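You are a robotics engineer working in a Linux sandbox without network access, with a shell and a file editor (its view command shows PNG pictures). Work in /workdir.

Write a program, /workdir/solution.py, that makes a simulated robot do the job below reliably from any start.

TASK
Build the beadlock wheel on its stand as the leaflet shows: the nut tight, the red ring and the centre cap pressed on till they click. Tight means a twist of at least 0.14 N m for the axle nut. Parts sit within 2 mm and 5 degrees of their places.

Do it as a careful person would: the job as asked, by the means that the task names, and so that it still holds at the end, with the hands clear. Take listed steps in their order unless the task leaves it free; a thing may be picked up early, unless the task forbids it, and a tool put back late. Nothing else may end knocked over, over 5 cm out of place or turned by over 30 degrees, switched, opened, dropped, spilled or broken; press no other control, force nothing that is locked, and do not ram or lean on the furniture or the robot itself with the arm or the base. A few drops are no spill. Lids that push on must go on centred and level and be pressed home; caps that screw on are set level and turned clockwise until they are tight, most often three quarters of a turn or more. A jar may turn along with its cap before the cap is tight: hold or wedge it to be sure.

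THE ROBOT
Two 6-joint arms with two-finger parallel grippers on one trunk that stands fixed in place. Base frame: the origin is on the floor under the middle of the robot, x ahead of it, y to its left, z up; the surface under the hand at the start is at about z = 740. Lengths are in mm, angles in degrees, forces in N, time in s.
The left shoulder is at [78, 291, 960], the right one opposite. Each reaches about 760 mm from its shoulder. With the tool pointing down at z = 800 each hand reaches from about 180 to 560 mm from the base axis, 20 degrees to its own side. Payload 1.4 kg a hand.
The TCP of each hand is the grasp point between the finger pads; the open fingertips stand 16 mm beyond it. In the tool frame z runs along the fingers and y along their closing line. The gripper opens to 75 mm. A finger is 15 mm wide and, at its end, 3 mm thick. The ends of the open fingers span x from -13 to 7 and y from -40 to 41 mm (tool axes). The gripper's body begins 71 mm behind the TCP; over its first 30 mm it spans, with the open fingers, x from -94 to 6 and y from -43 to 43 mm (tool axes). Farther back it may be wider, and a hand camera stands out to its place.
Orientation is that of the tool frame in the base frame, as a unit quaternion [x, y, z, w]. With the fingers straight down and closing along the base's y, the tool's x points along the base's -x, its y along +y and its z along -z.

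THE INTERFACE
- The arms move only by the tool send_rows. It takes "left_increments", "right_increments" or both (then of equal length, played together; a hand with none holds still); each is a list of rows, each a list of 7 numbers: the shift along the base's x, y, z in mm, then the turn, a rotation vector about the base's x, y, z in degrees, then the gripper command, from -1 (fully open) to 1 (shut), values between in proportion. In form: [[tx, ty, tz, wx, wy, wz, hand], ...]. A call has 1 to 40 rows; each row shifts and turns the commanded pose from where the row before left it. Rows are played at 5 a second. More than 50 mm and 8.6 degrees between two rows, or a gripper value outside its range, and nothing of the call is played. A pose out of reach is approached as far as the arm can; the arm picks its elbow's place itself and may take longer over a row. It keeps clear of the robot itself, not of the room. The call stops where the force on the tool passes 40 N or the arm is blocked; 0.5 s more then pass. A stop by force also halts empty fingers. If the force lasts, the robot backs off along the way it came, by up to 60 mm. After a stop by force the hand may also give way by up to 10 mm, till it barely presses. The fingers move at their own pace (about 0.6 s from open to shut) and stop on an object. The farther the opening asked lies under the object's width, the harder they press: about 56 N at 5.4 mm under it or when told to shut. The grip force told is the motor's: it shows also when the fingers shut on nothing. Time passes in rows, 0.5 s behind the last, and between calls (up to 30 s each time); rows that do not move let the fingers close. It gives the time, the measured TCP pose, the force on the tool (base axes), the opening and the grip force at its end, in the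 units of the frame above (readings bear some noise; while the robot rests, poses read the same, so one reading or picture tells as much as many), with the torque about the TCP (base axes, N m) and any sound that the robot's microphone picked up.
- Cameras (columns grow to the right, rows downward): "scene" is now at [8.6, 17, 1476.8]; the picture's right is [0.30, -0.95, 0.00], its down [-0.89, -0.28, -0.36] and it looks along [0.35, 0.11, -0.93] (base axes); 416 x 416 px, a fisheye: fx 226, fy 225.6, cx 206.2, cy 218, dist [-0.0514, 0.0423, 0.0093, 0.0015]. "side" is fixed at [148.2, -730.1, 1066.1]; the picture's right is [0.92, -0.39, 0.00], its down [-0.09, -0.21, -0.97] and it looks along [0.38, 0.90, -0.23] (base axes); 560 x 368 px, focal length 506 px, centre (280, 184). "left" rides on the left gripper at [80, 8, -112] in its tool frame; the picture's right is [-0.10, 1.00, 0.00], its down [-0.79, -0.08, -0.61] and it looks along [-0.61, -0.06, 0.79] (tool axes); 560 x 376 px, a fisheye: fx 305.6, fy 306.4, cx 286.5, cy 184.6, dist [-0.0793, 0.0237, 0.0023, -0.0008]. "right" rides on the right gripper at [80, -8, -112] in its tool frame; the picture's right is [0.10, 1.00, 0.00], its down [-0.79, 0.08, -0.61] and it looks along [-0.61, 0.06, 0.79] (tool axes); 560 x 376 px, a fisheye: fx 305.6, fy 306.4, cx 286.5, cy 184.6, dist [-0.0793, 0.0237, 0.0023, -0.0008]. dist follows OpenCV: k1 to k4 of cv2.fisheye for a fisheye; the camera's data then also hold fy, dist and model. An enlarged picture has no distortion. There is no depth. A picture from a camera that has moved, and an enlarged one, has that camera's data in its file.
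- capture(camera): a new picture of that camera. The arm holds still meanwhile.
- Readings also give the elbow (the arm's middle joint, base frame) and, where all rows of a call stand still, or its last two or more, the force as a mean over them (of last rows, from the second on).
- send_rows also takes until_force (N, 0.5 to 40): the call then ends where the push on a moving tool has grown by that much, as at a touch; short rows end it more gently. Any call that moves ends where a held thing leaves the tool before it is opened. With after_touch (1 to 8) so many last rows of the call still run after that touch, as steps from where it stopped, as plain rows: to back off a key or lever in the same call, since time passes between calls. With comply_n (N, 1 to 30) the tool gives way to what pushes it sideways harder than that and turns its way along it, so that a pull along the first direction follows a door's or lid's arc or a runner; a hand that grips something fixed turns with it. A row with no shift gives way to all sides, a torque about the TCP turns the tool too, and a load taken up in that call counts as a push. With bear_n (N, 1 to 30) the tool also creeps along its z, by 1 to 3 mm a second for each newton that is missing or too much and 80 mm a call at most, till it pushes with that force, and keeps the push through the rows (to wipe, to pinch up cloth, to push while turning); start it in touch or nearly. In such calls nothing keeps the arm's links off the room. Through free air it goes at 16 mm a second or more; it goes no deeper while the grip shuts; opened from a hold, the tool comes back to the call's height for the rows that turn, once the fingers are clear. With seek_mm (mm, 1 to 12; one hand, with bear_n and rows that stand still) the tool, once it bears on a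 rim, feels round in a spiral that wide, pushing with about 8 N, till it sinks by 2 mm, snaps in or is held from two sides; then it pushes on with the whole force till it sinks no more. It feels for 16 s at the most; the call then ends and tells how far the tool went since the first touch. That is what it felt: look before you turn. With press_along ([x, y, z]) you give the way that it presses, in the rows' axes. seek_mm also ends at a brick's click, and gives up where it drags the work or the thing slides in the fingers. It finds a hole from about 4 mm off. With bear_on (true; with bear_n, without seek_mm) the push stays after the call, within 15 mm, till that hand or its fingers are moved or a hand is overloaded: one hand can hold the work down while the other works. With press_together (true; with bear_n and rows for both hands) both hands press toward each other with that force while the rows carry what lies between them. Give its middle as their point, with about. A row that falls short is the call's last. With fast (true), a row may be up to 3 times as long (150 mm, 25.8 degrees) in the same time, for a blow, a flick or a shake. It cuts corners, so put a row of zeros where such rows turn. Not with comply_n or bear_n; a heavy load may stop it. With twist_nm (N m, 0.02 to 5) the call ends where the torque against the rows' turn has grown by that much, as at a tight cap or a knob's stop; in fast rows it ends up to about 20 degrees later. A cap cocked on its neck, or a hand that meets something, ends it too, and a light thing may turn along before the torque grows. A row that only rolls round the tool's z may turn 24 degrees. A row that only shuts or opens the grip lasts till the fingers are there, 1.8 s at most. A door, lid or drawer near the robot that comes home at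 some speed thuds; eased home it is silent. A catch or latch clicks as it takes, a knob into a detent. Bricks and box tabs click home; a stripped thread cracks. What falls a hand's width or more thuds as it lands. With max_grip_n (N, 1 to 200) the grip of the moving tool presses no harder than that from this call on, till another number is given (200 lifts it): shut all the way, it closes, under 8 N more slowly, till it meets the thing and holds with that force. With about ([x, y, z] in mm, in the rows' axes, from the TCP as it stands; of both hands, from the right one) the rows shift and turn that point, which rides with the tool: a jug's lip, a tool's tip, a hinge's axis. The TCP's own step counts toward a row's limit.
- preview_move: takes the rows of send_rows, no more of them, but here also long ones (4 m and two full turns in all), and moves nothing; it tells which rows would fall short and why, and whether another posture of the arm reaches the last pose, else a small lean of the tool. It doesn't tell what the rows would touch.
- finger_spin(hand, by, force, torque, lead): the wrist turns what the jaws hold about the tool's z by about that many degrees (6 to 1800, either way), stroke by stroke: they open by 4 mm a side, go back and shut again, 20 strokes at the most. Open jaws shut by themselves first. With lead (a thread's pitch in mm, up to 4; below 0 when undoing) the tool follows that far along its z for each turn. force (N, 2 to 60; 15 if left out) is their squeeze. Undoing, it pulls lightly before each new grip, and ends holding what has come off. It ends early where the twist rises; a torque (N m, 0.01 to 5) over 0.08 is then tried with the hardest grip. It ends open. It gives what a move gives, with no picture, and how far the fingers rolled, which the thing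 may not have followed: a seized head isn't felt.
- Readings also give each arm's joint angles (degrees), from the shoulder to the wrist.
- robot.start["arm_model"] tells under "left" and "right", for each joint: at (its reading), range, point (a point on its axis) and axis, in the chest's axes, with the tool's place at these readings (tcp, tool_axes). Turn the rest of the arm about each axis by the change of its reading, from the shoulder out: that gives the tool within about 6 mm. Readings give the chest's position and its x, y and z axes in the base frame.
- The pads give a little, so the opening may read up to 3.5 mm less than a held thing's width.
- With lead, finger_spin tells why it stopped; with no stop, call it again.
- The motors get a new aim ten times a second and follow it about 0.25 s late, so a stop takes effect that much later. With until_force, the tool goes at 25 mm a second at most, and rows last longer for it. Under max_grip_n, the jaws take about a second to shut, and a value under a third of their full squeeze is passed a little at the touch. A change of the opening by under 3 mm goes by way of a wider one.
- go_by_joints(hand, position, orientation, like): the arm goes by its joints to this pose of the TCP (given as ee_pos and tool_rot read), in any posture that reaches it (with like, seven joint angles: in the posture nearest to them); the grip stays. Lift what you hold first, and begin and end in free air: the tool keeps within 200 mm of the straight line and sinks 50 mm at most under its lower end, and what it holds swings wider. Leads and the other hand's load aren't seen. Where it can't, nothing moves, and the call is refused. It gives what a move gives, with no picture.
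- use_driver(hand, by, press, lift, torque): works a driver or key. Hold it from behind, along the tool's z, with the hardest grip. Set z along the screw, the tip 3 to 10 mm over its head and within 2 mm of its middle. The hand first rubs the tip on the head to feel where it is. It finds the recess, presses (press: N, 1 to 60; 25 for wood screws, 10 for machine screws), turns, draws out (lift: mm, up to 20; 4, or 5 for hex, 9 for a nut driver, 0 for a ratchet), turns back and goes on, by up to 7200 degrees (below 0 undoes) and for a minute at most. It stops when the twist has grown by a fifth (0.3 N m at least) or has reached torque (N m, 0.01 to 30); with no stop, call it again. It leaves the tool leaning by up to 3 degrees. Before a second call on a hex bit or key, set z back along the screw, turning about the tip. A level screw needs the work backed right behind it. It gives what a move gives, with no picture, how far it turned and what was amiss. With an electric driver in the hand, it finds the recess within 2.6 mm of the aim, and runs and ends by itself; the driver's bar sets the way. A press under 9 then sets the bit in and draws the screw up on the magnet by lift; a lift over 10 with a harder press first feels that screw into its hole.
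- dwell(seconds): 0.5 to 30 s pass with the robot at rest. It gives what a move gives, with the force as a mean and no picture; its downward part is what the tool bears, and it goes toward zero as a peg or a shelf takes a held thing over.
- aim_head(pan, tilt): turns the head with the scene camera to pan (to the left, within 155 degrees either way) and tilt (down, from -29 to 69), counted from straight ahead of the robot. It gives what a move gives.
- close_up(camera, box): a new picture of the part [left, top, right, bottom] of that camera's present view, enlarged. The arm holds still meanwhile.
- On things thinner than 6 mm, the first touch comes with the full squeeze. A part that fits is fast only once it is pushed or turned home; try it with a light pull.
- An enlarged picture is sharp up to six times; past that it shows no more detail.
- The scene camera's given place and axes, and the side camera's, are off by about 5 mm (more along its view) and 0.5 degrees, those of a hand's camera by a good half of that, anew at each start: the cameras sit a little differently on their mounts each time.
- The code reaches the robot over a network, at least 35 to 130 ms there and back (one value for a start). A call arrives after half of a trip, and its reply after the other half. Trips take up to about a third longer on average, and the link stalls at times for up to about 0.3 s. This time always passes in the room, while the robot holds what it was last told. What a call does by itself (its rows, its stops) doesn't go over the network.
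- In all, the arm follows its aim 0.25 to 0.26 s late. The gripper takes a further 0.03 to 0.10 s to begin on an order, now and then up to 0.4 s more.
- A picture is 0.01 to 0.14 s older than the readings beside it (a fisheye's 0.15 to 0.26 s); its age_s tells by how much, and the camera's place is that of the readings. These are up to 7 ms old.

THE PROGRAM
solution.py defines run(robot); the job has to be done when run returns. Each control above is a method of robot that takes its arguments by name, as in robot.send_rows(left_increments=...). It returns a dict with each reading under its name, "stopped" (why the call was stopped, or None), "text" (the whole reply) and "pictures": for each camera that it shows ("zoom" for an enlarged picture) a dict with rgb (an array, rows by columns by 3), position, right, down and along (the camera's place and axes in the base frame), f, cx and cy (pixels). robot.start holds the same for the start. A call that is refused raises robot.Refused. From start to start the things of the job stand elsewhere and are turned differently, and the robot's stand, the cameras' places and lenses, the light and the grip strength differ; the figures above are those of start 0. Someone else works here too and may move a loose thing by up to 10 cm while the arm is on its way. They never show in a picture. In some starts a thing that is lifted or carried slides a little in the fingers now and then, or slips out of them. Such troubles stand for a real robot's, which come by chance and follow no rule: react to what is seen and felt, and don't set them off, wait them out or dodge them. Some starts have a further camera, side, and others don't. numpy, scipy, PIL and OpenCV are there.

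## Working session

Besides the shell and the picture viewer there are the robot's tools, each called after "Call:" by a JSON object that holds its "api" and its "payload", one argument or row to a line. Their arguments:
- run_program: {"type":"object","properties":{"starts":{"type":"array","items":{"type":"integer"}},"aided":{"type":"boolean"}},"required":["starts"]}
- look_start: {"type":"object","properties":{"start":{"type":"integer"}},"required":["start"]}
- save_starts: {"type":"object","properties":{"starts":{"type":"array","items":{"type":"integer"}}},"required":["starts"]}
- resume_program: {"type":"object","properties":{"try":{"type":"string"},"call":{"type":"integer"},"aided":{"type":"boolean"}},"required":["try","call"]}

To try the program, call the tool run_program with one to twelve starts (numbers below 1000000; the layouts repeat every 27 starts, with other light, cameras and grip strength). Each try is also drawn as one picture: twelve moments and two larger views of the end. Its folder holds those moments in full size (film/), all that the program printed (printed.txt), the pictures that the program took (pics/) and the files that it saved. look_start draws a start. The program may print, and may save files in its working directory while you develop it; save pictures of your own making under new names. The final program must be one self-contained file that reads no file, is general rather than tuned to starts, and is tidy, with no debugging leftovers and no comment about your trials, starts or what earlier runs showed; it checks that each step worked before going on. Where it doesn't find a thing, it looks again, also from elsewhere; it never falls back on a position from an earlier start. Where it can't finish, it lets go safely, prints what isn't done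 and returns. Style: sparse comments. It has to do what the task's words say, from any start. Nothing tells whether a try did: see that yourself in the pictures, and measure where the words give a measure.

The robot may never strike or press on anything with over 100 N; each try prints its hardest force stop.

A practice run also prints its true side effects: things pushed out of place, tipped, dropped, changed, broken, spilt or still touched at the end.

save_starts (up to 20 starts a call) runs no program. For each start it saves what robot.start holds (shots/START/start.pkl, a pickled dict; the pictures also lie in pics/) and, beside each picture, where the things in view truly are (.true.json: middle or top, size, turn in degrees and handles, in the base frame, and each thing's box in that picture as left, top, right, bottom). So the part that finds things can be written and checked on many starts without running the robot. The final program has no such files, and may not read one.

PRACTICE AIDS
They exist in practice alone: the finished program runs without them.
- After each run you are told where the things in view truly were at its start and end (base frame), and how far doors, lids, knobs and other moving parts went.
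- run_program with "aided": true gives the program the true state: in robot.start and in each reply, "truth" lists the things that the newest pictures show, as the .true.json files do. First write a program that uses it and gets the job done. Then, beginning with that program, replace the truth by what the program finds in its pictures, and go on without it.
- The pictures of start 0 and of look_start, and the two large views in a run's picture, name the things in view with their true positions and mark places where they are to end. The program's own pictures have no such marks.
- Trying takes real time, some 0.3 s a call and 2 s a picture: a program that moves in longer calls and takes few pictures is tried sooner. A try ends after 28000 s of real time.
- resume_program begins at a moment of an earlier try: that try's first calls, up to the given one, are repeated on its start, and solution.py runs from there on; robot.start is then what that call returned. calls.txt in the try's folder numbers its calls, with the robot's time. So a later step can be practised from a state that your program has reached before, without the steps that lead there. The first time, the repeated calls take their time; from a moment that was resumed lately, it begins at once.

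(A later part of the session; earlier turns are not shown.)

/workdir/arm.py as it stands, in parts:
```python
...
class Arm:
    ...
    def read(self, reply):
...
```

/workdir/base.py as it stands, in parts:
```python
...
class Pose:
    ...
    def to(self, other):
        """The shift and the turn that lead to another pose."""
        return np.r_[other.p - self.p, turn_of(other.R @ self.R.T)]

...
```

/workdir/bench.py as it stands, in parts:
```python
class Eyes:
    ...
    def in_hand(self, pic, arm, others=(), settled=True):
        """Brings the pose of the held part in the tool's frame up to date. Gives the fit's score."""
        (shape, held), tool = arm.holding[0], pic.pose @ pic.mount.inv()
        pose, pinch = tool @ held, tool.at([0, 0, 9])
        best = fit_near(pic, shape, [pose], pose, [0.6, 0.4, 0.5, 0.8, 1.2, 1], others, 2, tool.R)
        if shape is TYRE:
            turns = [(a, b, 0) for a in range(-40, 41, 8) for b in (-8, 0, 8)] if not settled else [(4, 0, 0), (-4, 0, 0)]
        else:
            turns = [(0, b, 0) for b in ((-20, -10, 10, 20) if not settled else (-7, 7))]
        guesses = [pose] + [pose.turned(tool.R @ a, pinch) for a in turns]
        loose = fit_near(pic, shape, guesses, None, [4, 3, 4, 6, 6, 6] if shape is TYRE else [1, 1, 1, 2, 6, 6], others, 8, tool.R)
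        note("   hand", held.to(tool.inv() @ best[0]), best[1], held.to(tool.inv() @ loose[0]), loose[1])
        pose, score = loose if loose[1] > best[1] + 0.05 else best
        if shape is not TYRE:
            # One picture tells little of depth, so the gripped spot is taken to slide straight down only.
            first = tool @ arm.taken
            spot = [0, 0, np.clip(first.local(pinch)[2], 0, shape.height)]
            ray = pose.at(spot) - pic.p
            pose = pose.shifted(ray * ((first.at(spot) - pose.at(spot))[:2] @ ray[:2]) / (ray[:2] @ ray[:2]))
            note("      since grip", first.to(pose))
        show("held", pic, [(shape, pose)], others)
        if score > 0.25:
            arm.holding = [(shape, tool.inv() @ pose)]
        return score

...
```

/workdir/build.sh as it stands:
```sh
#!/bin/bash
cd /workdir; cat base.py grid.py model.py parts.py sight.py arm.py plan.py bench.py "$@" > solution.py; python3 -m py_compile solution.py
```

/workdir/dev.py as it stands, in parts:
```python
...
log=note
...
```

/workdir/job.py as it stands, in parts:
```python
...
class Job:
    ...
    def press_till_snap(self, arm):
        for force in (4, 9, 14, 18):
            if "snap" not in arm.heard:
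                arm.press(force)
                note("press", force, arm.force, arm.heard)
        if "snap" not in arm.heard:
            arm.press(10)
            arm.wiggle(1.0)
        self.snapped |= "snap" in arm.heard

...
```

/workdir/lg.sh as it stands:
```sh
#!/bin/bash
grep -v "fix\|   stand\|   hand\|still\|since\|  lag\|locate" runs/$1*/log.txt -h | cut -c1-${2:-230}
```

View /workdir/runs/034_start35/film.png

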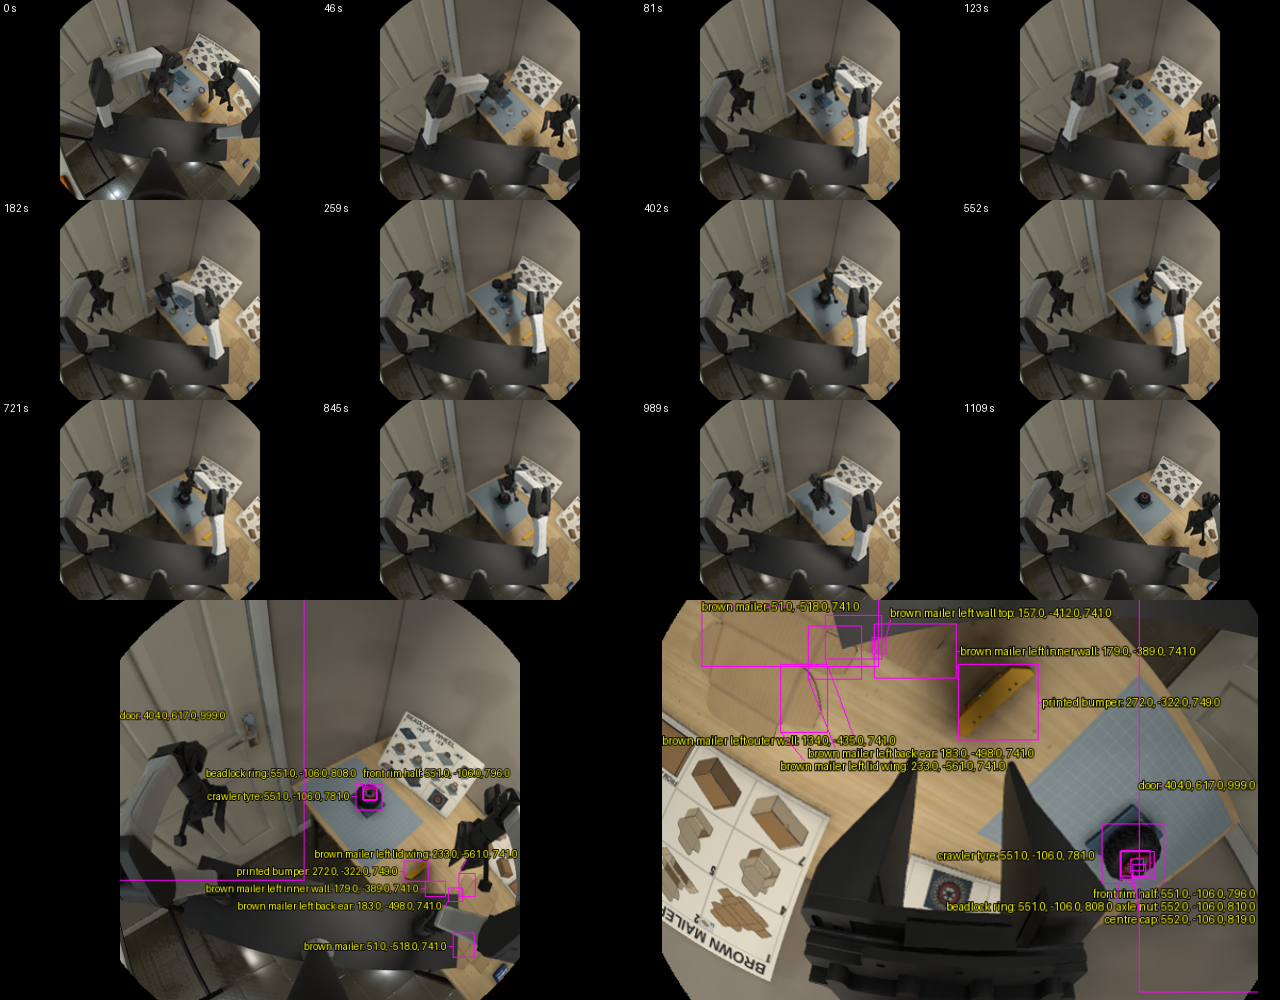

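```bash
cd /workdir; sed -n '/===== cap/,/RECOVER/p' runs/034_start35/log.txt | cut -c1-200 | tail -32; sed -n '/class Kinematics/,$p' base.py; python3 -c "
import pickle;s=pickle.load(open('shots/8/start.pkl','rb'));print([(j['at'],j['range']) for j in s['arm_model']['right']['joints']] if 'joints' in s['arm_model']['right'] else s['arm_model']['right'])"
```

```text
===== cap 0.0 ('sim 843 real 1670 cpu 196', {'send_rows': (318, 1123), 'aim_head': (1, 1), 'capture': (1, 1), 'close_up': (160, 322), 'go_by_joints': (15, 17)})
plan 6.83 right [28.38 20.  ]
   fix [ 0.33 -0.01  0.26 -0.12 -0.17 -0.21] 3 [0.2  0.36 0.28]
   locate [ 342.97 -147.35  740.  ] -0.0 0.56 True
plan 6.75 right [28.32 20.  ]
    lag [ 0.07 -0.38 -0.27  0.28  0.07 -0.08] [ 1  1  1 -1  1  1]
   fix [-0.32  0.15 -0.02 -0.03  0.14 -0.03] 1 [0.17 0.32 0.26]
   locate [ 342.86 -147.27  740.  ] -0.0 0.55 True
above [ 2.22  1.02  2.8   0.07 -0.51  0.11] 3.71
    lag [-0.07 -0.05 -0.45  0.4  -0.16 -0.14] [ 1  1  1 -1  1  1]
   fix [ 0.25 -0.26  0.22 -0.12  0.02  0.05] 1 [0.17 0.3  0.25]
   locate [ 342.65 -147.3   740.  ] -0.0 0.57 True
above [ 1.26  1.21  1.38  0.21 -0.03  0.04] 2.23
down [ 0.17  0.27  0.04  0.15 -0.09  0.07] [ 0.5 -0.5  2.7]
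gap 17.6 19 [-0.48  0.86 -0.76  0.09 -0.03  0.14] [-0.5 -0.6  0.3]
   fix [-0.05  0.5  -0.26 -0.16  0.2   0.04] 3 [0.17 0.26 0.24]
   grip [-0.13  0.6   0.   -0.36  0.78  0.04] 0.56
   hand [-1.05 -0.19 -0.11 -0.07  0.38  0.04] 0.65 [-1.35 -0.16  0.3  -0.07  0.14  0.29] 0.67
      since grip [ 0.06 -0.23  1.19 -0.11  0.38 -0.01]
   fix [-0.25  0.62  0.95  0.01 -0.12  0.3 ] 5 [0.17 0.2  0.17]
   hand [ 0.76 -0.03  0.56 -0.05  0.74  0.03] 0.41 [ -0.04  -0.     1.63   0.04 -11.15  -0.06] 0.51
      since grip [ 1.97  0.62 -1.39  4.08 -9.97  0.04]
   still [-0.2   0.05 -0.03  0.   -0.   -0.  ] 0.51 [-0.24  0.07 -0.02  0.   -0.01  0.02] 0.52
   stand [-0.2   0.05 -0.03  0.   -0.   -0.  ] 0.51 True
MISHAP Trouble("a pose is out of the right arm's reach")
RECOVER [ 554.69 -100.45  830.95] 17.6
class Kinematics:
    def __init__(self, model, chest):
        keep = [0, 1, 3, 4, 5, 6]
        self.q0 = np.array(model["at"], float)[keep]
        self.lim = np.array(model["range"], float)[keep]
        self.lim[2, 0] = 16
        self.pts = np.array(model["point"], float)[keep] + chest
        self.axes = np.array([unit(a) for a in np.array(model["axis"], float)[keep]])
        self.tcp = np.array(model["tcp"], float) + chest
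        u, _, vt = np.linalg.svd(np.array(model["tool_axes"], float).T)
        self.R0 = u @ vt

    def forward(self, q):
        """The tool's pose, and a point and the direction of each joint's axis."""
        R, t = np.eye(3), np.zeros(3)
        pts, axes = [], []
        for a, p, d in zip(self.axes, self.pts, np.radians(q - self.q0)):
            pts.append(R @ p + t)
            axes.append(R @ a)
            S = cv2.Rodrigues(a * d)[0]
            t = R @ (p - S @ p) + t
            R = R @ S
        return Pose(R @ self.tcp + t, R @ self.R0), np.array(pts), np.array(axes)

    def inverse(self, goal, q):
        q, last = np.array(q, float), np.inf
        for i in range(50):
            now, pts, axes = self.forward(q)
            e = np.r_[goal.p - now.p, 200 * cv2.Rodrigues(goal.R @ now.R.T)[0].ravel()]
            miss = np.linalg.norm(e)
            if miss < 0.02:
                return q
            if i > 8 and miss > 0.98 * last:
                break
            last = miss
            J = np.c_[np.cross(axes, now.p - pts), 200 * axes].T
            dq = np.degrees(np.linalg.solve(J.T @ J + 30 * np.eye(6), J.T @ e))
            q = np.clip(q + dq * min(1, 30 / np.abs(dq).max()), *self.lim.T)
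        return None
{'at': [9.37, 4.05, 0.0, 98.04, 77.71, 89.96, 9.12], 'range': [[-148.0, 173.0], [-88.0, 118.0], [0.0, 0.0], [2.0, 175.0], [-88.0, 88.0], [2.0, 178.0], [-118.0, 118.0]], 'point': [[60.0, -300.0, -40.9], [79.7, -296.7, 0.0], [79.7, -296.7, 0.0], [98.1, -293.7, 263.3], [346.9, -252.6, 270.7], [386.1, -246.2, 196.8], [347.3, -252.6, 161.4]], 'axis': [[0.0, 0.0, 1.0], [-0.1628, 0.9867, 0.0], [0.0, 0.0, 0.0], [-0.1628, 0.9867, 0.0], [-0.1628, 0.9867, 0.0], [-0.9867, -0.1628, -0.0034], [0.0032, 0.0012, -1.0]], 'slides': [False, False, False, False, False, False, False], 'tcp': [303.7, -252.6, 30.2], 'tool_axes': [[-1.0, -0.0044, -0.0032], [-0.0044, 1.0, 0.0012], [0.0032, 0.0012, -1.0]]}
```

```bash
cd /workdir; for s in 47; do echo "#### $s"; ./lg.sh 034_start$s 150 | grep -v "rehearse\|above\|   grip\|^stroke\|on stack\|^ \[\|^    \[\|lowered\|^placed\|^down\|^gap" ; done; grep -h "^twist" runs/034_start44/log.txt | cut -c1-40| tail -12;  grep -h "^twist" runs/034_start35/log.txt | cut -c1-40 | tail -12
```

```text
#### 47
survey -45.25 [415.5  -29.07 740.  ] -45.73 0.54
fingers [ 0.88  0.6  -1.03] 0.91
anchor [ 0.51 -0.02 -3.37  1.81 -0.9  -0.7 ] [ 0.51 -6.85 -0.  ] -45.66 0.6
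fingers [-4.36  1.44  2.26] 0.88
fingers [ 0.16  0.11 -0.22] 0.86
anchor [ 2.12 -8.71  2.11 -2.16  0.71  0.96] [  3.78 -34.66   0.  ] -48.26 0.33
fingers [-0.06 -0.54  0.1 ] 0.81
anchor [ 5.17  5.83 -1.75  0.08  0.38  1.79] [-0.2  -0.44  0.  ] -45.65 0.58
===== hub 0.0 ('sim 53 real 100 cpu 25', {'send_rows': (11, 24), 'aim_head': (1, 1), 'capture': (1, 1), 'close_up': (25, 40)})
plan 3.89 left [10.31 20.  ]
plan 3.88 left [ 4.11 20.  ]
 try [-0.55  0.31 65.98] 0.28 [ 1.1 -0.7  1.6] 
pressed [ 0.46 -0.29 26.44] 1.38 [-1.7  2.1  8. ]
===== back rim half 0.0 ('sim 106 real 181 cpu 38', {'send_rows': (31, 65), 'aim_head': (1, 1), 'capture': (1, 1), 'close_up': (39, 68)})
plan 6.16 left [-26.17  20.  ]
plan 6.17 left [-26.33  20.  ]
 try [-0.61 -0.31 43.67] 0.23 [-1.7  1.7  1.4] 
pressed [-0.3  -0.45 17.42] 0.15 [-0.8  0.8  7.1]
===== tyre 0.0 ('sim 162 real 265 cpu 56', {'send_rows': (51, 103), 'aim_head': (1, 1), 'capture': (1, 1), 'close_up': (53, 94)})
plan 4.39 left [ 17. -45.]
plan 4.36 left [ 16.8 -45. ]
 try [ 0.53  0.11 18.69] 0.51 [0.3 1.2 3.1] 
pressed [ 0.72 -0.08 18.39] 0.51 [0.4 0.4 6.3]
===== brass ring 0.0 ('sim 233 real 370 cpu 77', {'send_rows': (75, 145), 'aim_head': (1, 1), 'capture': (1, 1), 'close_up': (76, 136)})
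plan 3.66 right [53.72 20.  ]
plan 2.92 right [53.66 20.  ]
 try [-0.15 -0.61 53.17] 0.27 [0.2 0.4 1.3] 
hub [-0.02 -0.25 25.93] 71.94 0.84
===== front rim half 0.0 ('sim 288 real 445 cpu 92', {'send_rows': (96, 181), 'aim_head': (1, 1), 'capture': (1, 1), 'close_up': (89, 161)})
plan 2.99 right [24.55 10.  ]
plan 3.0 right [24.63 10.  ]
 try [-0.1  -0.91 49.04] 0.39 [ 0.3 -0.9  1.2] 
 deeper [-0.1  -0.87 47.98] 0.22 [1.1 0.9 1.5] 
pressed [-0.27 -0.38 43.84] 0.2 [-0.3  0.4  7.6]
===== nut 0.0 ('sim 354 real 562 cpu 117', {'send_rows': (119, 236), 'aim_head': (1, 1), 'capture': (1, 1), 'close_up': (107, 197)})
plan 2.6 right [22.89 10.  ]
plan 2.55 right [22.82 10.  ]
 try [-0.49  0.08 67.11] 0.13 [-0.7 -1.1  1.8] 
sweep right 10 200.0
  nut [ 0.15 -0.46 64.86] 0.58
  nut [ 0.01 -0.22 61.75] 0.62
twist [ 0.18 -0.13  0.07] 18.5 0.78 
twist [ 0.1  -0.01  0.07] 18.5 0.87 
twist [ 0.06 -0.09  0.08] 18.5 0.76 
twist [0.01 0.21 0.05] 18.5 0.92 
twist [-0.05 -0.15  0.05] 18.5 0.99 
twist [-0.11 -0.15  0.07] 18.5 0.92 
twist [0.23 0.02 0.06] 18.5 1.16 
twist [ 0.12 -0.04  0.06] 18.5 0.99 
twist [ 0.04 -0.04  0.09] 18.5 1.13 
twist [ 0.16 -0.09  0.11] 18.5 1.02 
twist [-0.04  0.03  0.17] 18.5 1.19 
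twist [-0.1   0.01  0.12] 18.5 1.13 
twist [0.03 0.13 0.16] 18.8 1.4 
twist [-0.01  0.21  0.14] 18.8 1.35 
twist [0.07 0.14 0.2 ] 18.8 1.8 
twist [0.07 0.21 0.24] 18.8 2.13 
twist [0.04 0.19 0.3 ] 18.8 2.4 
===== red ring 0.0 ('sim 611 real 1186 cpu 148', {'send_rows': (221, 777), 'aim_head': (1, 1), 'capture': (1, 1), 'close_up': (127, 247)})
plan 4.1 right [75.63 10.  ]
plan 4.12 right [75.91 10.  ]
HEARD snap
===== cap 0.0 ('sim 661 real 1312 cpu 161', {'send_rows': (241, 848), 'aim_head': (1, 1), 'capture': (1, 1), 'close_up': (141, 289)})
plan inf None [None None]
relay 14.09 left [np.float64(-4.173876212782332), -30] [453.09 147.25 740.  ]
plan inf None [None None]
relay 14.85 left [np.float64(-3.9518646550474728), -30] [453.09 147.25 740.  ]
plan 3.03 left [-21.3  20. ]
plan 3.02 left [-21.38  20.  ]
 try [-0.43  0.02 74.17] 0.52 [-0.5  1.5  4.5] 
press 4 [-0.5  1.7  6.3] 
HEARD snap
press 9 [-1.4  1.4 11.7] snap
===== ('sim 776 real 1550 cpu 188', {'send_rows': (283, 1001), 'aim_head': (1, 1), 'capture': (1, 1), 'close_up': (161, 347)})
twist [0.07 0.2  0.14] 18.7 -0.72 
twist [0.05 0.13 0.1 ] 18.7 -0.94 
twist [-0.01  0.11  0.11] 18.7 -1.11 
twist [0.06 0.03 0.07] 18.7 -1.3 
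twist [ 0.13 -0.04  0.13] 18.7 -1.17 
twist [ 0.   -0.05  0.15] 18.7 -1.4 
twist [-0.02  0.08  0.15] 18.7 -1.29 
twist [-0.01  0.08  0.18] 18.7 -1.52 
twist [-0.02  0.22  0.2 ] 18.7 -1.48 
twist [-0.04 -0.17  0.2 ] 18.7 -1.49 
twist [0.08 0.03 0.25] 18.5 -1.79 
twist [ 0.04 -0.06  0.32] 18.5 -2.23 
twist [ 0.05 -0.04  0.18] 18.8 1.51 
twist [-0.04 -0.01  0.25] 18.8 1.49 
twist [ 0.   -0.02  0.23] 18.8 1.87 
twist [0.06 0.02 0.34] 18.8 2.27 
```

```bash
cd /workdir; cat > t35.py <<'E'
import re,glob,sys,numpy as np
for f in sorted(sum((glob.glob('runs/%s*/log.txt'%a) for a in sys.argv[1:]),[])):
    part=None;L=open(f).read().split('\n')
    for i,l in enumerate(L):
        if l.startswith('====='): part=l[6:12]
        m=re.match(r'\s+hand \[(.*?)\] (\S+) \[(.*?)\] (\S+)',l)
        if m:
            a,sa,b,sb=np.array(m[1].split(),float),float(m[2]),np.array(m[3].split(),float),float(m[4])
            if sb>sa+.05 or max(sa,sb)<.35 or np.abs(a[:3]).max()>1.5: print(f[5:16],part,i,'first' if 'grip [' in L[i-1] else '     ',a,sa,b,sb)
E
python3 t35.py 030 032 034 | sed 's/  */ /g'
```

```text
032_start32 tyre 0 172 first [-0.27 -0.54 -0.14 0.39 -0.99 0.7 ] 0.15 [ 1.4 -1.44 0.11 -0.05 -0.62 0.63] 0.31
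032_start32 nut 0. 421 first [ 0.38 -0.15 -0.01 -0.06 0.56 0.05] 0.58 [ 1.38 -0.01 -0.63 -0.17 4.71 0.8 ] 0.66
032_start40 brass 260 [-0.21 0.19 0.29 0.22 0.17 -0.13] 0.68 [-1.38 0.18 2. -0.02 -0.21 0.22] 0.76
032_start40 nut 0. 352 [-0.02 -0.16 0.13 -0.2 0.86 0.12] 0.55 [-0.18 -0.07 0.82 -0.46 2.56 1.65] 0.62
032_start40 cap 0. 530 [ 0.27 -0.04 0.14 0.04 0.08 -0.02] 0.58 [ -0.73 -0.14 1.07 -0.38 -11.47 0.54] 0.64
034_start35 tyre 0 187 [-0.05 -1.44 0.69 0.53 -0.33 -0.22] 0.68 [-0.6 -1. 2.43 0.44 -0.19 -0.19] 0.75
034_start35 tyre 0 193 [-0.2 1.49 -0.76 -0.63 0.52 0.39] 0.74 [ 0.2 1.09 -2.51 -0.46 0.23 0.24] 0.85
034_start35 nut 0. 351 first [-0.37 0.03 0.64 0.08 -0.65 -0.12] 0.48 [-1.34 0.1 2. -0.06 -2.48 0.01] 0.57
034_start35 nut 0. 373 [ 0.08 0.04 0. 0.02 1.27 -0.01] 0.47 [ 0.32 0.08 0.19 -0.03 3.46 0.12] 0.53
034_start35 cap 0. 535 [ 0.76 -0.03 0.56 -0.05 0.74 0.03] 0.41 [ -0.04 -0. 1.63 0.04 -11.15 -0.06] 0.51
034_start35 cap 0. 561 [ 0.56 -0.44 0.37 0.06 -0.08 -0.04] 0.5 [ -0.34 -0.64 1.24 -0.04 -11.47 0.11] 0.56
034_start35 cap 0. 648 [-0.13 -0.32 0.08 -0.07 1.05 0.06] 0.54 [-0.41 -0.58 0.59 0.06 1.82 -0.38] 0.61
034_start35 cap 0. 660 [ 0.34 0.05 0.11 0.01 0.3 -0.01] 0.42 [-0.07 -0.09 0.96 0.17 -5.57 -1.06] 0.5
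034_start44 hub 0. 69 [-1.52 -0.09 -0.06 0.34 -1.22 -0.07] 0.47 [-1.75 -0.18 -0.3 1.34 -2.73 0.24] 0.5
034_start44 cap 0. 478 [-0.31 0.36 -0.14 0.15 -0.21 -0. ] 0.43 [ 0.44 0.79 0.5 -0.16 4.85 -0.04] 0.52
034_start47 cap 0. 422 first [ 0.09 0.24 0.58 -0.26 0.36 -0.24] 0.56 [-0.9 -0.22 1.5 0.7 -2.19 4.74] 0.69
```

```bash
cd /workdir; python3 - <<'E'
s=open('bench.py').read()
s=s.replace('''        pose, score = loose if loose[1] > best[1] + 0.05 else best
''','''        turned = np.linalg.norm(best[0].to(loose[0])[3:])
        pose, score = loose if loose[1] > best[1] + 0.05 + min(0.015 * turned, 0.15) else best
''')
open('bench.py','w').write(s)
s=open('job.py').read()
s=s.replace("for force in (4, 9, 14, 18):","for force in (4, 9, 14, 19, 25):")
open('job.py','w').write(s)
E
./build.sh dev.py job.py; ls runs/034_start47 | grep -v "png$"; cat runs/034_start47/printed.txt | head; tail -3 runs/034_start47/calls.txt | cut -c1-300; du -sh runs; df -h /workdir | tail -1
```

```text
calls.txt
dump.pkl
film
log.txt
pics
printed.txt
solution.py
The wheel is built.
444 770.9 s send_rows
445 772.0 s send_rows
446 776.3 s send_rows
2.2G	runs
/dev/vda        252G  3.6G   78G   5% /
```

Call:
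{"api": "run_program", "payload": {
  "starts": [54,59,63,64,66,69,72,76,77,78,79,80]
}}

```text
start 54: the program ran to its end; ended at 1004 s after 597 calls; force stops 0; side effects: none; picture: runs/035_start54/film.png
truly, at the start (base frame, mm): hexagon hub middle [577.0, 215.0, 758.0], turned 100.0 degrees; back rim half middle [510.0, 150.0, 748.0], turned -101.0 degrees; brass weight ring middle [410.0, 81.0, 753.0], turned 33.0 degrees; crawler tyre middle [723.0, 42.0, 762.0], turned -104.0 degrees; front rim half middle [501.0, -196.0, 753.0], turned -152.0 degrees; axle nut middle [395.0, -25.0, 748.0], turned 106.0 degrees; beadlock ring middle [260.0, -74.0, 743.0], turned -88.0 degrees; centre cap middle [365.0, -95.0, 745.0], turned 129.0 degrees; printed bumper middle [237.0, -216.0, 749.0], turned -51.0 degrees; wheel stand middle [516.0, 0.0, 776.0], turned -135.0 degrees; brown mailer left inner wall middle [144.0, -283.0, 741.0], turned to -0.0 degrees (shut 90.0, open 0.0); brown mailer left wall top middle [122.0, -306.0, 741.0], turned to -0.0 degrees (shut 90.0, open 0.0); brown mailer left outer wall middle [99.0, -328.0, 741.0], turned to -0.0 degrees (shut 90.0, open 0.0); brown mailer left back ear middle [147.0, -392.0, 741.0], turned to 0.0 degrees (shut 90.0, open 0.0); wheel leaflet middle [684.0, -274.0, 873.0], turned -134.0 degrees; brown mailer left lid wing middle [198.0, -455.0, 741.0], turned to 0.0 degrees (shut 90.0, open 0.0)
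truly, at the end (base frame, mm): hexagon hub middle [517.0, -1.0, 784.0], turned -112.0 degrees; back rim half middle [517.0, -1.0, 765.0], turned 64.0 degrees; brass weight ring middle [517.0, -1.0, 782.0], turned 171.0 degrees; crawler tyre middle [517.0, -1.0, 781.0], turned 11.0 degrees; front rim half middle [517.0, -1.0, 796.0], turned 128.0 degrees; axle nut middle [516.0, 0.0, 810.0], turned 47.0 degrees; beadlock ring middle [517.0, -1.0, 808.0], turned -27.0 degrees; centre cap middle [365.0, -95.0, 745.0], turned 129.0 degrees; brown mailer left back ear middle [147.0, -392.0, 741.0], turned to 0.0 degrees (shut 90.0, open 0.0); brown mailer left inner wall middle [144.0, -283.0, 741.0], turned to -0.0 degrees (shut 90.0, open 0.0); brown mailer left wall top middle [122.0, -306.0, 741.0], turned to -0.0 degrees (shut 90.0, open 0.0); brown mailer left lid wing middle [198.0, -455.0, 741.0], turned to 0.0 degrees (shut 90.0, open 0.0); brown mailer left outer wall middle [99.0, -328.0, 741.0], turned to -0.0 degrees (shut 90.0, open 0.0); printed bumper middle [237.0, -216.0, 749.0], turned -51.0 degrees; brown mailer back wall middle [73.0, -469.0, 741.0], turned to -0.0 degrees (shut 90.0, open 0.0); brown mailer lid middle [128.0, -524.0, 741.0], turned to -0.0 degrees (shut 90.0, open 0.0)
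truly, parts that move: brown mailer left inner wall turns from 90 (shut) to 0 (open) degrees: -0 at the start, -0 to -0 on the way, -0 at the end; brown mailer left wall top turns from 90 (shut) to 0 (open) degrees: -0 at the start, -0 to -0 on the way, -0 at the end; brown mailer left outer wall turns from 90 (shut) to 0 (open) degrees: -0 at the start, -0 to -0 on the way, -0 at the end; brown mailer left back ear turns from 90 (shut) to 0 (open) degrees: 0 at the start, 0 to 0 on the way, 0 at the end; brown mailer left lid wing turns from 90 (shut) to 0 (open) degrees: 0 at the start, 0 to 0 on the way, 0 at the end; door lever turns from 0 (shut) to 40 (open) degrees: -0 at the start, -0 to -0 on the way, -0 at the end; door turns from 0 (shut) to 100 (open) degrees: 0 at the start, 0 to 0 on the way, 0 at the end; brown mailer back wall turns from 90 (shut) to 0 (open) degrees: -0 at the start, -0 to -0 on the way, -0 at the end
Not done: red ring, cap (the red ring would not go home).

start 59: the program ran to its end; ended at 932 s after 560 calls; force stops 0; side effects: none; picture: runs/035_start59/film.png
truly, at the start (base frame, mm): hexagon hub middle [503.0, 232.0, 758.0], turned -3.0 degrees; back rim half middle [594.0, 261.0, 748.0], turned 93.0 degrees; brass weight ring middle [417.0, 64.0, 753.0], turned 85.0 degrees; crawler tyre middle [683.0, 131.0, 762.0], turned -61.0 degrees; front rim half middle [500.0, -88.0, 753.0], turned -143.0 degrees; axle nut middle [426.0, -51.0, 748.0], turned -120.0 degrees; beadlock ring middle [338.0, -73.0, 743.0], turned 176.0 degrees; centre cap middle [663.0, -3.0, 745.0], turned -168.0 degrees; printed bumper middle [272.0, -180.0, 749.0], turned -51.0 degrees; brown mailer left inner wall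 middle [179.0, -248.0, 741.0], turned to -0.0 degrees (shut 90.0, open 0.0); brown mailer left wall top middle [157.0, -270.0, 741.0], turned to -0.0 degrees (shut 90.0, open 0.0); brown mailer left outer wall middle [134.0, -293.0, 741.0], turned to -0.0 degrees (shut 90.0, open 0.0); brown mailer left back ear middle [183.0, -356.0, 741.0], turned to 0.0 degrees (shut 90.0, open 0.0); wheel stand middle [552.0, 35.0, 776.0], turned -135.0 degrees; brown mailer left lid wing middle [233.0, -420.0, 741.0], turned to 0.0 degrees (shut 90.0, open 0.0); brown mailer back wall middle [108.0, -433.0, 741.0], turned to -0.0 degrees (shut 90.0, open 0.0)
truly, at the end (base frame, mm): hexagon hub middle [552.0, 35.0, 784.0], turned 84.0 degrees; back rim half middle [552.0, 35.0, 765.0], turned -161.0 degrees; brass weight ring middle [551.0, 35.0, 782.0], turned -165.0 degrees; crawler tyre middle [551.0, 35.0, 781.0], turned 15.0 degrees; front rim half middle [551.0, 35.0, 796.0], turned -36.0 degrees; axle nut middle [552.0, 35.0, 810.0], turned -166.0 degrees; beadlock ring middle [551.0, 35.0, 808.0], turned -159.0 degrees; centre cap middle [552.0, 35.0, 819.0], turned -92.0 degrees; brown mailer left back ear middle [183.0, -356.0, 741.0], turned to 0.0 degrees (shut 90.0, open 0.0); brown mailer left lid wing middle [233.0, -420.0, 741.0], turned to 0.0 degrees (shut 90.0, open 0.0); brown mailer left outer wall middle [134.0, -293.0, 741.0], turned to -0.0 degrees (shut 90.0, open 0.0); brown mailer left wall top middle [157.0, -270.0, 741.0], turned to -0.0 degrees (shut 90.0, open 0.0); brown mailer left inner wall middle [179.0, -248.0, 741.0], turned to -0.0 degrees (shut 90.0, open 0.0); brown mailer back wall middle [108.0, -433.0, 741.0], turned to -0.0 degrees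 (shut 90.0, open 0.0); brown mailer lid middle [164.0, -489.0, 741.0], turned to -0.0 degrees (shut 90.0, open 0.0); printed bumper middle [272.0, -180.0, 749.0], turned -51.0 degrees
truly, parts that move: brown mailer left inner wall turns from 90 (shut) to 0 (open) degrees: -0 at the start, -0 to -0 on the way, -0 at the end; brown mailer left wall top turns from 90 (shut) to 0 (open) degrees: -0 at the start, -0 to -0 on the way, -0 at the end; brown mailer left outer wall turns from 90 (shut) to 0 (open) degrees: -0 at the start, -0 to -0 on the way, -0 at the end; brown mailer left back ear turns from 90 (shut) to 0 (open) degrees: 0 at the start, 0 to 0 on the way, 0 at the end; brown mailer left lid wing turns from 90 (shut) to 0 (open) degrees: 0 at the start, 0 to 0 on the way, 0 at the end; brown mailer back wall turns from 90 (shut) to 0 (open) degrees: -0 at the start, -0 to -0 on the way, -0 at the end; brown mailer lid turns from 90 (shut) to 0 (open) degrees: -0 at the start, -0 to -0 on the way, -0 at the end; door lever turns from 0 (shut) to 40 (open) degrees: -0 at the start, -0 to -0 on the way, -0 at the end
The wheel is built.

start 63: the program ran to its end; ended at 773 s after 485 calls; force stops 0; side effects: none; picture: runs/035_start63/film.png
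truly, at the start (base frame, mm): hexagon hub middle [606.0, 6.0, 758.0], turned 71.0 degrees; back rim half middle [499.0, -127.0, 748.0], turned -134.0 degrees; brass weight ring middle [452.0, 197.0, 753.0], turned -115.0 degrees; crawler tyre middle [659.0, 103.0, 762.0], turned -124.0 degrees; front rim half middle [417.0, -174.0, 753.0], turned -95.0 degrees; axle nut middle [561.0, -53.0, 748.0], turned 150.0 degrees; beadlock ring middle [350.0, -50.0, 743.0], turned -52.0 degrees; centre cap middle [423.0, 142.0, 745.0], turned -32.0 degrees; printed bumper middle [202.0, -180.0, 749.0], turned -51.0 degrees; wheel stand middle [481.0, 35.0, 776.0], turned -135.0 degrees; brown mailer left inner wall middle [108.0, -248.0, 741.0], turned to -0.0 degrees (shut 90.0, open 0.0); wheel leaflet middle [603.0, -257.0, 873.0], turned -138.0 degrees; brown mailer left lid wing middle [163.0, -420.0, 741.0], turned to 0.0 degrees (shut 90.0, open 0.0)
truly, at the end (base frame, mm): hexagon hub middle [481.0, 35.0, 784.0], turned 89.0 degrees; back rim half middle [481.0, 35.0, 765.0], turned -35.0 degrees; brass weight ring middle [481.0, 35.0, 782.0], turned -76.0 degrees; crawler tyre middle [481.0, 35.0, 781.0], turned -121.0 degrees; front rim half middle [480.0, 35.0, 796.0], turned -152.0 degrees; axle nut middle [481.0, 35.0, 810.0], turned 94.0 degrees; beadlock ring middle [480.0, 35.0, 808.0], turned -33.0 degrees; centre cap middle [481.0, 35.0, 819.0], turned -40.0 degrees; brown mailer left lid wing middle [163.0, -420.0, 741.0], turned to 0.0 degrees (shut 90.0, open 0.0); brown mailer left inner wall middle [108.0, -248.0, 741.0], turned to -0.0 degrees (shut 90.0, open 0.0); printed bumper middle [202.0, -180.0, 749.0], turned -51.0 degrees; brown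 mailer lid middle [93.0, -489.0, 741.0], turned to -0.0 degrees (shut 90.0, open 0.0); brown mailer back wall middle [37.0, -433.0, 741.0], turned to -0.0 degrees (shut 90.0, open 0.0); brown mailer tuck flap middle [146.0, -542.0, 741.0], turned to -0.0 degrees (shut 90.0, open 0.0); brown mailer middle [-20.0, -376.0, 741.0], turned -135.0 degrees; mailer leaflet middle [275.0, -671.0, 873.0], turned -135.0 degrees
truly, parts that move: brown mailer left inner wall turns from 90 (shut) to 0 (open) degrees: -0 at the start, -0 to -0 on the way, -0 at the end; brown mailer left lid wing turns from 90 (shut) to 0 (open) degrees: 0 at the start, 0 to 0 on the way, 0 at the end; door lever turns from 0 (shut) to 40 (open) degrees: -0 at the start, -0 to -0 on the way, -0 at the end; door turns from 0 (shut) to 100 (open) degrees: 0 at the start, 0 to 0 on the way, 0 at the end; brown mailer lid turns from 90 (shut) to 0 (open) degrees: -0 at the start, -0 to -0 on the way, -0 at the end; brown mailer tuck flap turns from 90 (shut) to 0 (open) degrees: -0 at the start, -0 to -0 on the way, -0 at the end; brown mailer right lid wing turns from 90 (shut) to 0 (open) degrees: 0 at the start, 0 to 0 on the way, 0 at the end; brown mailer front wall turns from 90 (shut) to 0 (open) degrees: 0 at the start, 0 to 0 on the way, 0 at the end
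The wheel is built.

start 64: the program ran to its end; ended at 819 s after 501 calls; force stops 0; side effects: none; picture: runs/035_start64/film.png
truly, at the start (base frame, mm): hexagon hub middle [325.0, 96.0, 758.0], turned -35.0 degrees; back rim half middle [330.0, 304.0, 748.0], turned -2.0 degrees; brass weight ring middle [406.0, 156.0, 753.0], turned -72.0 degrees; crawler tyre middle [465.0, 294.0, 762.0], turned 65.0 degrees; front rim half middle [424.0, -166.0, 753.0], turned -13.0 degrees; axle nut middle [606.0, 267.0, 748.0], turned -78.0 degrees; beadlock ring middle [504.0, -27.0, 743.0], turned -105.0 degrees; centre cap middle [619.0, 1.0, 745.0], turned 2.0 degrees; wheel stand middle [515.0, 115.0, 776.0], turned -90.0 degrees; printed bumper middle [470.0, -235.0, 749.0], turned -6.0 degrees; brown mailer left inner wall middle [452.0, -349.0, 741.0], turned to -0.0 degrees (shut 90.0, open 0.0); brown mailer left wall top middle [452.0, -380.0, 741.0], turned to -0.0 degrees (shut 90.0, open 0.0); brown mailer left front ear middle [373.0, -423.0, 741.0], turned to -0.0 degrees (shut 90.0, open 0.0); door lever middle [189.0, 522.0, 1021.0], turned to -0.0 degrees (shut 0.0, open 40.0); brown mailer left outer wall middle [452.0, -413.0, 741.0], turned to -0.0 degrees (shut 90.0, open 0.0); brown mailer left back ear middle [531.0, -423.0, 741.0], turned to 0.0 degrees (shut 90.0, open 0.0)
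truly, at the end (base frame, mm): hexagon hub middle [515.0, 115.0, 784.0], turned -27.0 degrees; back rim half middle [515.0, 115.0, 765.0], turned -32.0 degrees; brass weight ring middle [515.0, 115.0, 782.0], turned -144.0 degrees; crawler tyre middle [515.0, 115.0, 781.0], turned -19.0 degrees; front rim half middle [515.0, 115.0, 796.0], turned -27.0 degrees; axle nut middle [515.0, 115.0, 810.0], turned -170.0 degrees; beadlock ring middle [515.0, 115.0, 808.0], turned -90.0 degrees; centre cap middle [515.0, 115.0, 819.0], turned 43.0 degrees; door lever middle [189.0, 522.0, 1021.0], turned to -0.0 degrees (shut 0.0, open 40.0); brown mailer left front ear middle [373.0, -423.0, 741.0], turned to -0.0 degrees (shut 90.0, open 0.0); brown mailer left inner wall middle [452.0, -349.0, 741.0], turned to -0.0 degrees (shut 90.0, open 0.0); brown mailer left wall top middle [452.0, -380.0, 741.0], turned to -0.0 degrees (shut 90.0, open 0.0); brown mailer front wall middle [372.0, -530.0, 741.0], turned to 0.0 degrees (shut 90.0, open 0.0); brown mailer left outer wall middle [452.0, -413.0, 741.0], turned to -0.0 degrees (shut 90.0, open 0.0); door middle [-100.0, 522.0, 999.0], turned to 0.0 degrees (shut 0.0, open 100.0); printed bumper middle [470.0, -235.0, 749.0], turned -6.0 degrees
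truly, parts that move: brown mailer left inner wall turns from 90 (shut) to 0 (open) degrees: -0 at the start, -0 to -0 on the way, -0 at the end; brown mailer left wall top turns from 90 (shut) to 0 (open) degrees: -0 at the start, -0 to -0 on the way, -0 at the end; brown mailer left front ear turns from 90 (shut) to 0 (open) degrees: -0 at the start, -0 to -0 on the way, -0 at the end; door lever turns from 0 (shut) to 40 (open) degrees: -0 at the start, -0 to -0 on the way, -0 at the end; brown mailer left outer wall turns from 90 (shut) to 0 (open) degrees: -0 at the start, -0 to -0 on the way, -0 at the end; brown mailer left back ear turns from 90 (shut) to 0 (open) degrees: 0 at the start, 0 to 0 on the way, 0 at the end; door turns from 0 (shut) to 100 (open) degrees: 0 at the start, 0 to 0 on the way, 0 at the end; brown mailer front wall turns from 90 (shut) to 0 (open) degrees: 0 at the start, 0 to 0 on the way, 0 at the end
The wheel is built.

start 66: the program ran to its end; ended at 824 s after 502 calls; force stops 0; side effects: none; picture: runs/035_start66/film.png
truly, at the start (base frame, mm): hexagon hub middle [503.0, 151.0, 758.0], turned 29.0 degrees; back rim half middle [600.0, 161.0, 748.0], turned -175.0 degrees; brass weight ring middle [441.0, 109.0, 753.0], turned 72.0 degrees; crawler tyre middle [683.0, 67.0, 762.0], turned 155.0 degrees; front rim half middle [361.0, 18.0, 753.0], turned -27.0 degrees; axle nut middle [337.0, -192.0, 748.0], turned -151.0 degrees; beadlock ring middle [328.0, -95.0, 743.0], turned -91.0 degrees; centre cap middle [519.0, -125.0, 745.0], turned -18.0 degrees; printed bumper middle [237.0, -216.0, 749.0], turned -51.0 degrees; wheel stand middle [516.0, 0.0, 776.0], turned -135.0 degrees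; brown mailer left inner wall middle [144.0, -283.0, 741.0], turned to -0.0 degrees (shut 90.0, open 0.0); brown mailer left wall top middle [122.0, -306.0, 741.0], turned to -0.0 degrees (shut 90.0, open 0.0); brown mailer left outer wall middle [99.0, -328.0, 741.0], turned to -0.0 degrees (shut 90.0, open 0.0); wheel leaflet middle [672.0, -223.0, 873.0], turned -139.0 degrees; brown mailer left back ear middle [147.0, -392.0, 741.0], turned to 0.0 degrees (shut 90.0, open 0.0); brown mailer left lid wing middle [198.0, -455.0, 741.0], turned to 0.0 degrees (shut 90.0, open 0.0)
truly, at the end (base frame, mm): hexagon hub middle [516.0, 0.0, 784.0], turned -173.0 degrees; back rim half middle [516.0, 0.0, 765.0], turned -58.0 degrees; brass weight ring middle [516.0, 0.0, 782.0], turned -139.0 degrees; crawler tyre middle [516.0, 0.0, 781.0], turned -81.0 degrees; front rim half middle [516.0, -1.0, 796.0], turned 125.0 degrees; axle nut middle [516.0, 0.0, 810.0], turned 152.0 degrees; beadlock ring middle [516.0, 0.0, 808.0], turned -69.0 degrees; centre cap middle [516.0, 0.0, 819.0], turned -5.0 degrees; brown mailer left back ear middle [147.0, -392.0, 741.0], turned to 0.0 degrees (shut 90.0, open 0.0); brown mailer left inner wall middle [144.0, -283.0, 741.0], turned to -0.0 degrees (shut 90.0, open 0.0); printed bumper middle [237.0, -216.0, 749.0], turned -51.0 degrees; brown mailer left lid wing middle [198.0, -455.0, 741.0], turned to 0.0 degrees (shut 90.0, open 0.0); brown mailer back wall middle [73.0, -469.0, 741.0], turned to -0.0 degrees (shut 90.0, open 0.0); brown mailer lid middle [128.0, -524.0, 741.0], turned to -0.0 degrees (shut 90.0, open 0.0); brown mailer middle [16.0, -412.0, 741.0], turned -135.0 degrees; brown mailer tuck flap middle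 [181.0, -577.0, 741.0], turned to -0.0 degrees (shut 90.0, open 0.0)
truly, parts that move: brown mailer left inner wall turns from 90 (shut) to 0 (open) degrees: -0 at the start, -0 to -0 on the way, -0 at the end; brown mailer left wall top turns from 90 (shut) to 0 (open) degrees: -0 at the start, -0 to -0 on the way, -0 at the end; brown mailer left outer wall turns from 90 (shut) to 0 (open) degrees: -0 at the start, -0 to -0 on the way, -0 at the end; brown mailer left back ear turns from 90 (shut) to 0 (open) degrees: 0 at the start, 0 to 0 on the way, 0 at the end; brown mailer left lid wing turns from 90 (shut) to 0 (open) degrees: 0 at the start, 0 to 0 on the way, 0 at the end; door lever turns from 0 (shut) to 40 (open) degrees: -0 at the start, -0 to -0 on the way, -0 at the end; brown mailer back wall turns from 90 (shut) to 0 (open) degrees: -0 at the start, -0 to -0 on the way, -0 at the end; brown mailer lid turns from 90 (shut) to 0 (open) degrees: -0 at the start, -0 to -0 on the way, -0 at the end
The wheel is built.

start 69: the program ran to its end; ended at 799 s after 462 calls; force stops 0; side effects: none; picture: runs/035_start69/film.png
truly, at the start (base frame, mm): hexagon hub middle [494.0, 189.0, 758.0], turned -135.0 degrees; back rim half middle [352.0, 89.0, 748.0], turned 46.0 degrees; brass weight ring middle [255.0, 59.0, 753.0], turned -13.0 degrees; crawler tyre middle [571.0, 51.0, 762.0], turned -98.0 degrees; front rim half middle [348.0, -203.0, 753.0], turned 1.0 degrees; axle nut middle [293.0, -85.0, 748.0], turned 38.0 degrees; beadlock ring middle [208.0, -98.0, 743.0], turned 150.0 degrees; centre cap middle [460.0, 140.0, 745.0], turned 48.0 degrees; wheel stand middle [410.0, -35.0, 776.0], turned -135.0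 degrees; wheel leaflet middle [588.0, -285.0, 873.0], turned -139.0 degrees; printed bumper middle [131.0, -251.0, 749.0], turned -51.0 degrees; door lever middle [467.0, 483.0, 1021.0], turned to -0.0 degrees (shut 0.0, open 40.0)
truly, at the end (base frame, mm): hexagon hub middle [410.0, -36.0, 784.0], turned -134.0 degrees; back rim half middle [410.0, -36.0, 765.0], turned 42.0 degrees; brass weight ring middle [410.0, -36.0, 782.0], turned -57.0 degrees; crawler tyre middle [410.0, -36.0, 781.0], turned -112.0 degrees; front rim half middle [410.0, -36.0, 796.0], turned 45.0 degrees; axle nut middle [410.0, -35.0, 810.0], turned -49.0 degrees; beadlock ring middle [410.0, -36.0, 808.0], turned -65.0 degrees; centre cap middle [410.0, -35.0, 819.0], turned 26.0 degrees; door lever middle [467.0, 483.0, 1021.0], turned to -0.0 degrees (shut 0.0, open 40.0); printed bumper middle [131.0, -251.0, 749.0], turned -51.0 degrees; brown mailer left lid wing middle [92.0, -490.0, 741.0], turned to 0.0 degrees (shut 90.0, open 0.0); door middle [263.0, 687.0, 999.0], turned to 0.0 degrees (shut 0.0, open 100.0); brown mailer lid middle [22.0, -560.0, 741.0], turned to -0.0 degrees (shut 90.0, open 0.0); brown mailer back wall middle [-33.0, -504.0, 741.0], turned to -0.0 degrees (shut 90.0, open 0.0); brown mailer tuck flap middle [75.0, -613.0, 741.0], turned to -0.0 degrees (shut 90.0, open 0.0); wheel leaflet middle [588.0, -285.0, 873.0], turned -139.0 degrees
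truly, parts that move: door lever turns from 0 (shut) to 40 (open) degrees: -0 at the start, -0 to -0 on the way, -0 at the end; door turns from 0 (shut) to 100 (open) degrees: 0 at the start, 0 to 0 on the way, 0 at the end; brown mailer lid turns from 90 (shut) to 0 (open) degrees: -0 at the start, -0 to -0 on the way, -0 at the end; brown mailer back wall turns from 90 (shut) to 0 (open) degrees: -0 at the start, -0 to -0 on the way, -0 at the end; brown mailer tuck flap turns from 90 (shut) to 0 (open) degrees: -0 at the start, -0 to -0 on the way, -0 at the end; brown mailer left lid wing turns from 90 (shut) to 0 (open) degrees: 0 at the start, 0 to 0 on the way, 0 at the end
The wheel is built.

start 72: the program ran to its end; ended at 759 s after 484 calls; force stops 0; side effects: none; picture: runs/035_start72/film.png
truly, at the start (base frame, mm): hexagon hub middle [578.0, 157.0, 758.0], turned 36.0 degrees; back rim half middle [573.0, 276.0, 748.0], turned -100.0 degrees; brass weight ring middle [392.0, 0.0, 753.0], turned -130.0 degrees; crawler tyre middle [700.0, 114.0, 762.0], turned 158.0 degrees; front rim half middle [458.0, 190.0, 753.0], turned 52.0 degrees; axle nut middle [309.0, -13.0, 748.0], turned -77.0 degrees; beadlock ring middle [375.0, -164.0, 743.0], turned -118.0 degrees; centre cap middle [470.0, -78.0, 745.0], turned -126.0 degrees; printed bumper middle [272.0, -180.0, 749.0], turned -51.0 degrees; brown mailer left inner wall middle [179.0, -248.0, 741.0], turned to -0.0 degrees (shut 90.0, open 0.0); brown mailer left wall top middle [157.0, -270.0, 741.0], turned to -0.0 degrees (shut 90.0, open 0.0); wheel stand middle [552.0, 35.0, 776.0], turned -135.0 degrees; brown mailer left outer wall middle [134.0, -293.0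, 741.0], turned to -0.0 degrees (shut 90.0, open 0.0); brown mailer left back ear middle [183.0, -356.0, 741.0], turned to 0.0 degrees (shut 90.0, open 0.0); brown mailer left lid wing middle [233.0, -420.0, 741.0], turned to 0.0 degrees (shut 90.0, open 0.0); door lever middle [609.0, 554.0, 1021.0], turned to -0.0 degrees (shut 0.0, open 40.0)
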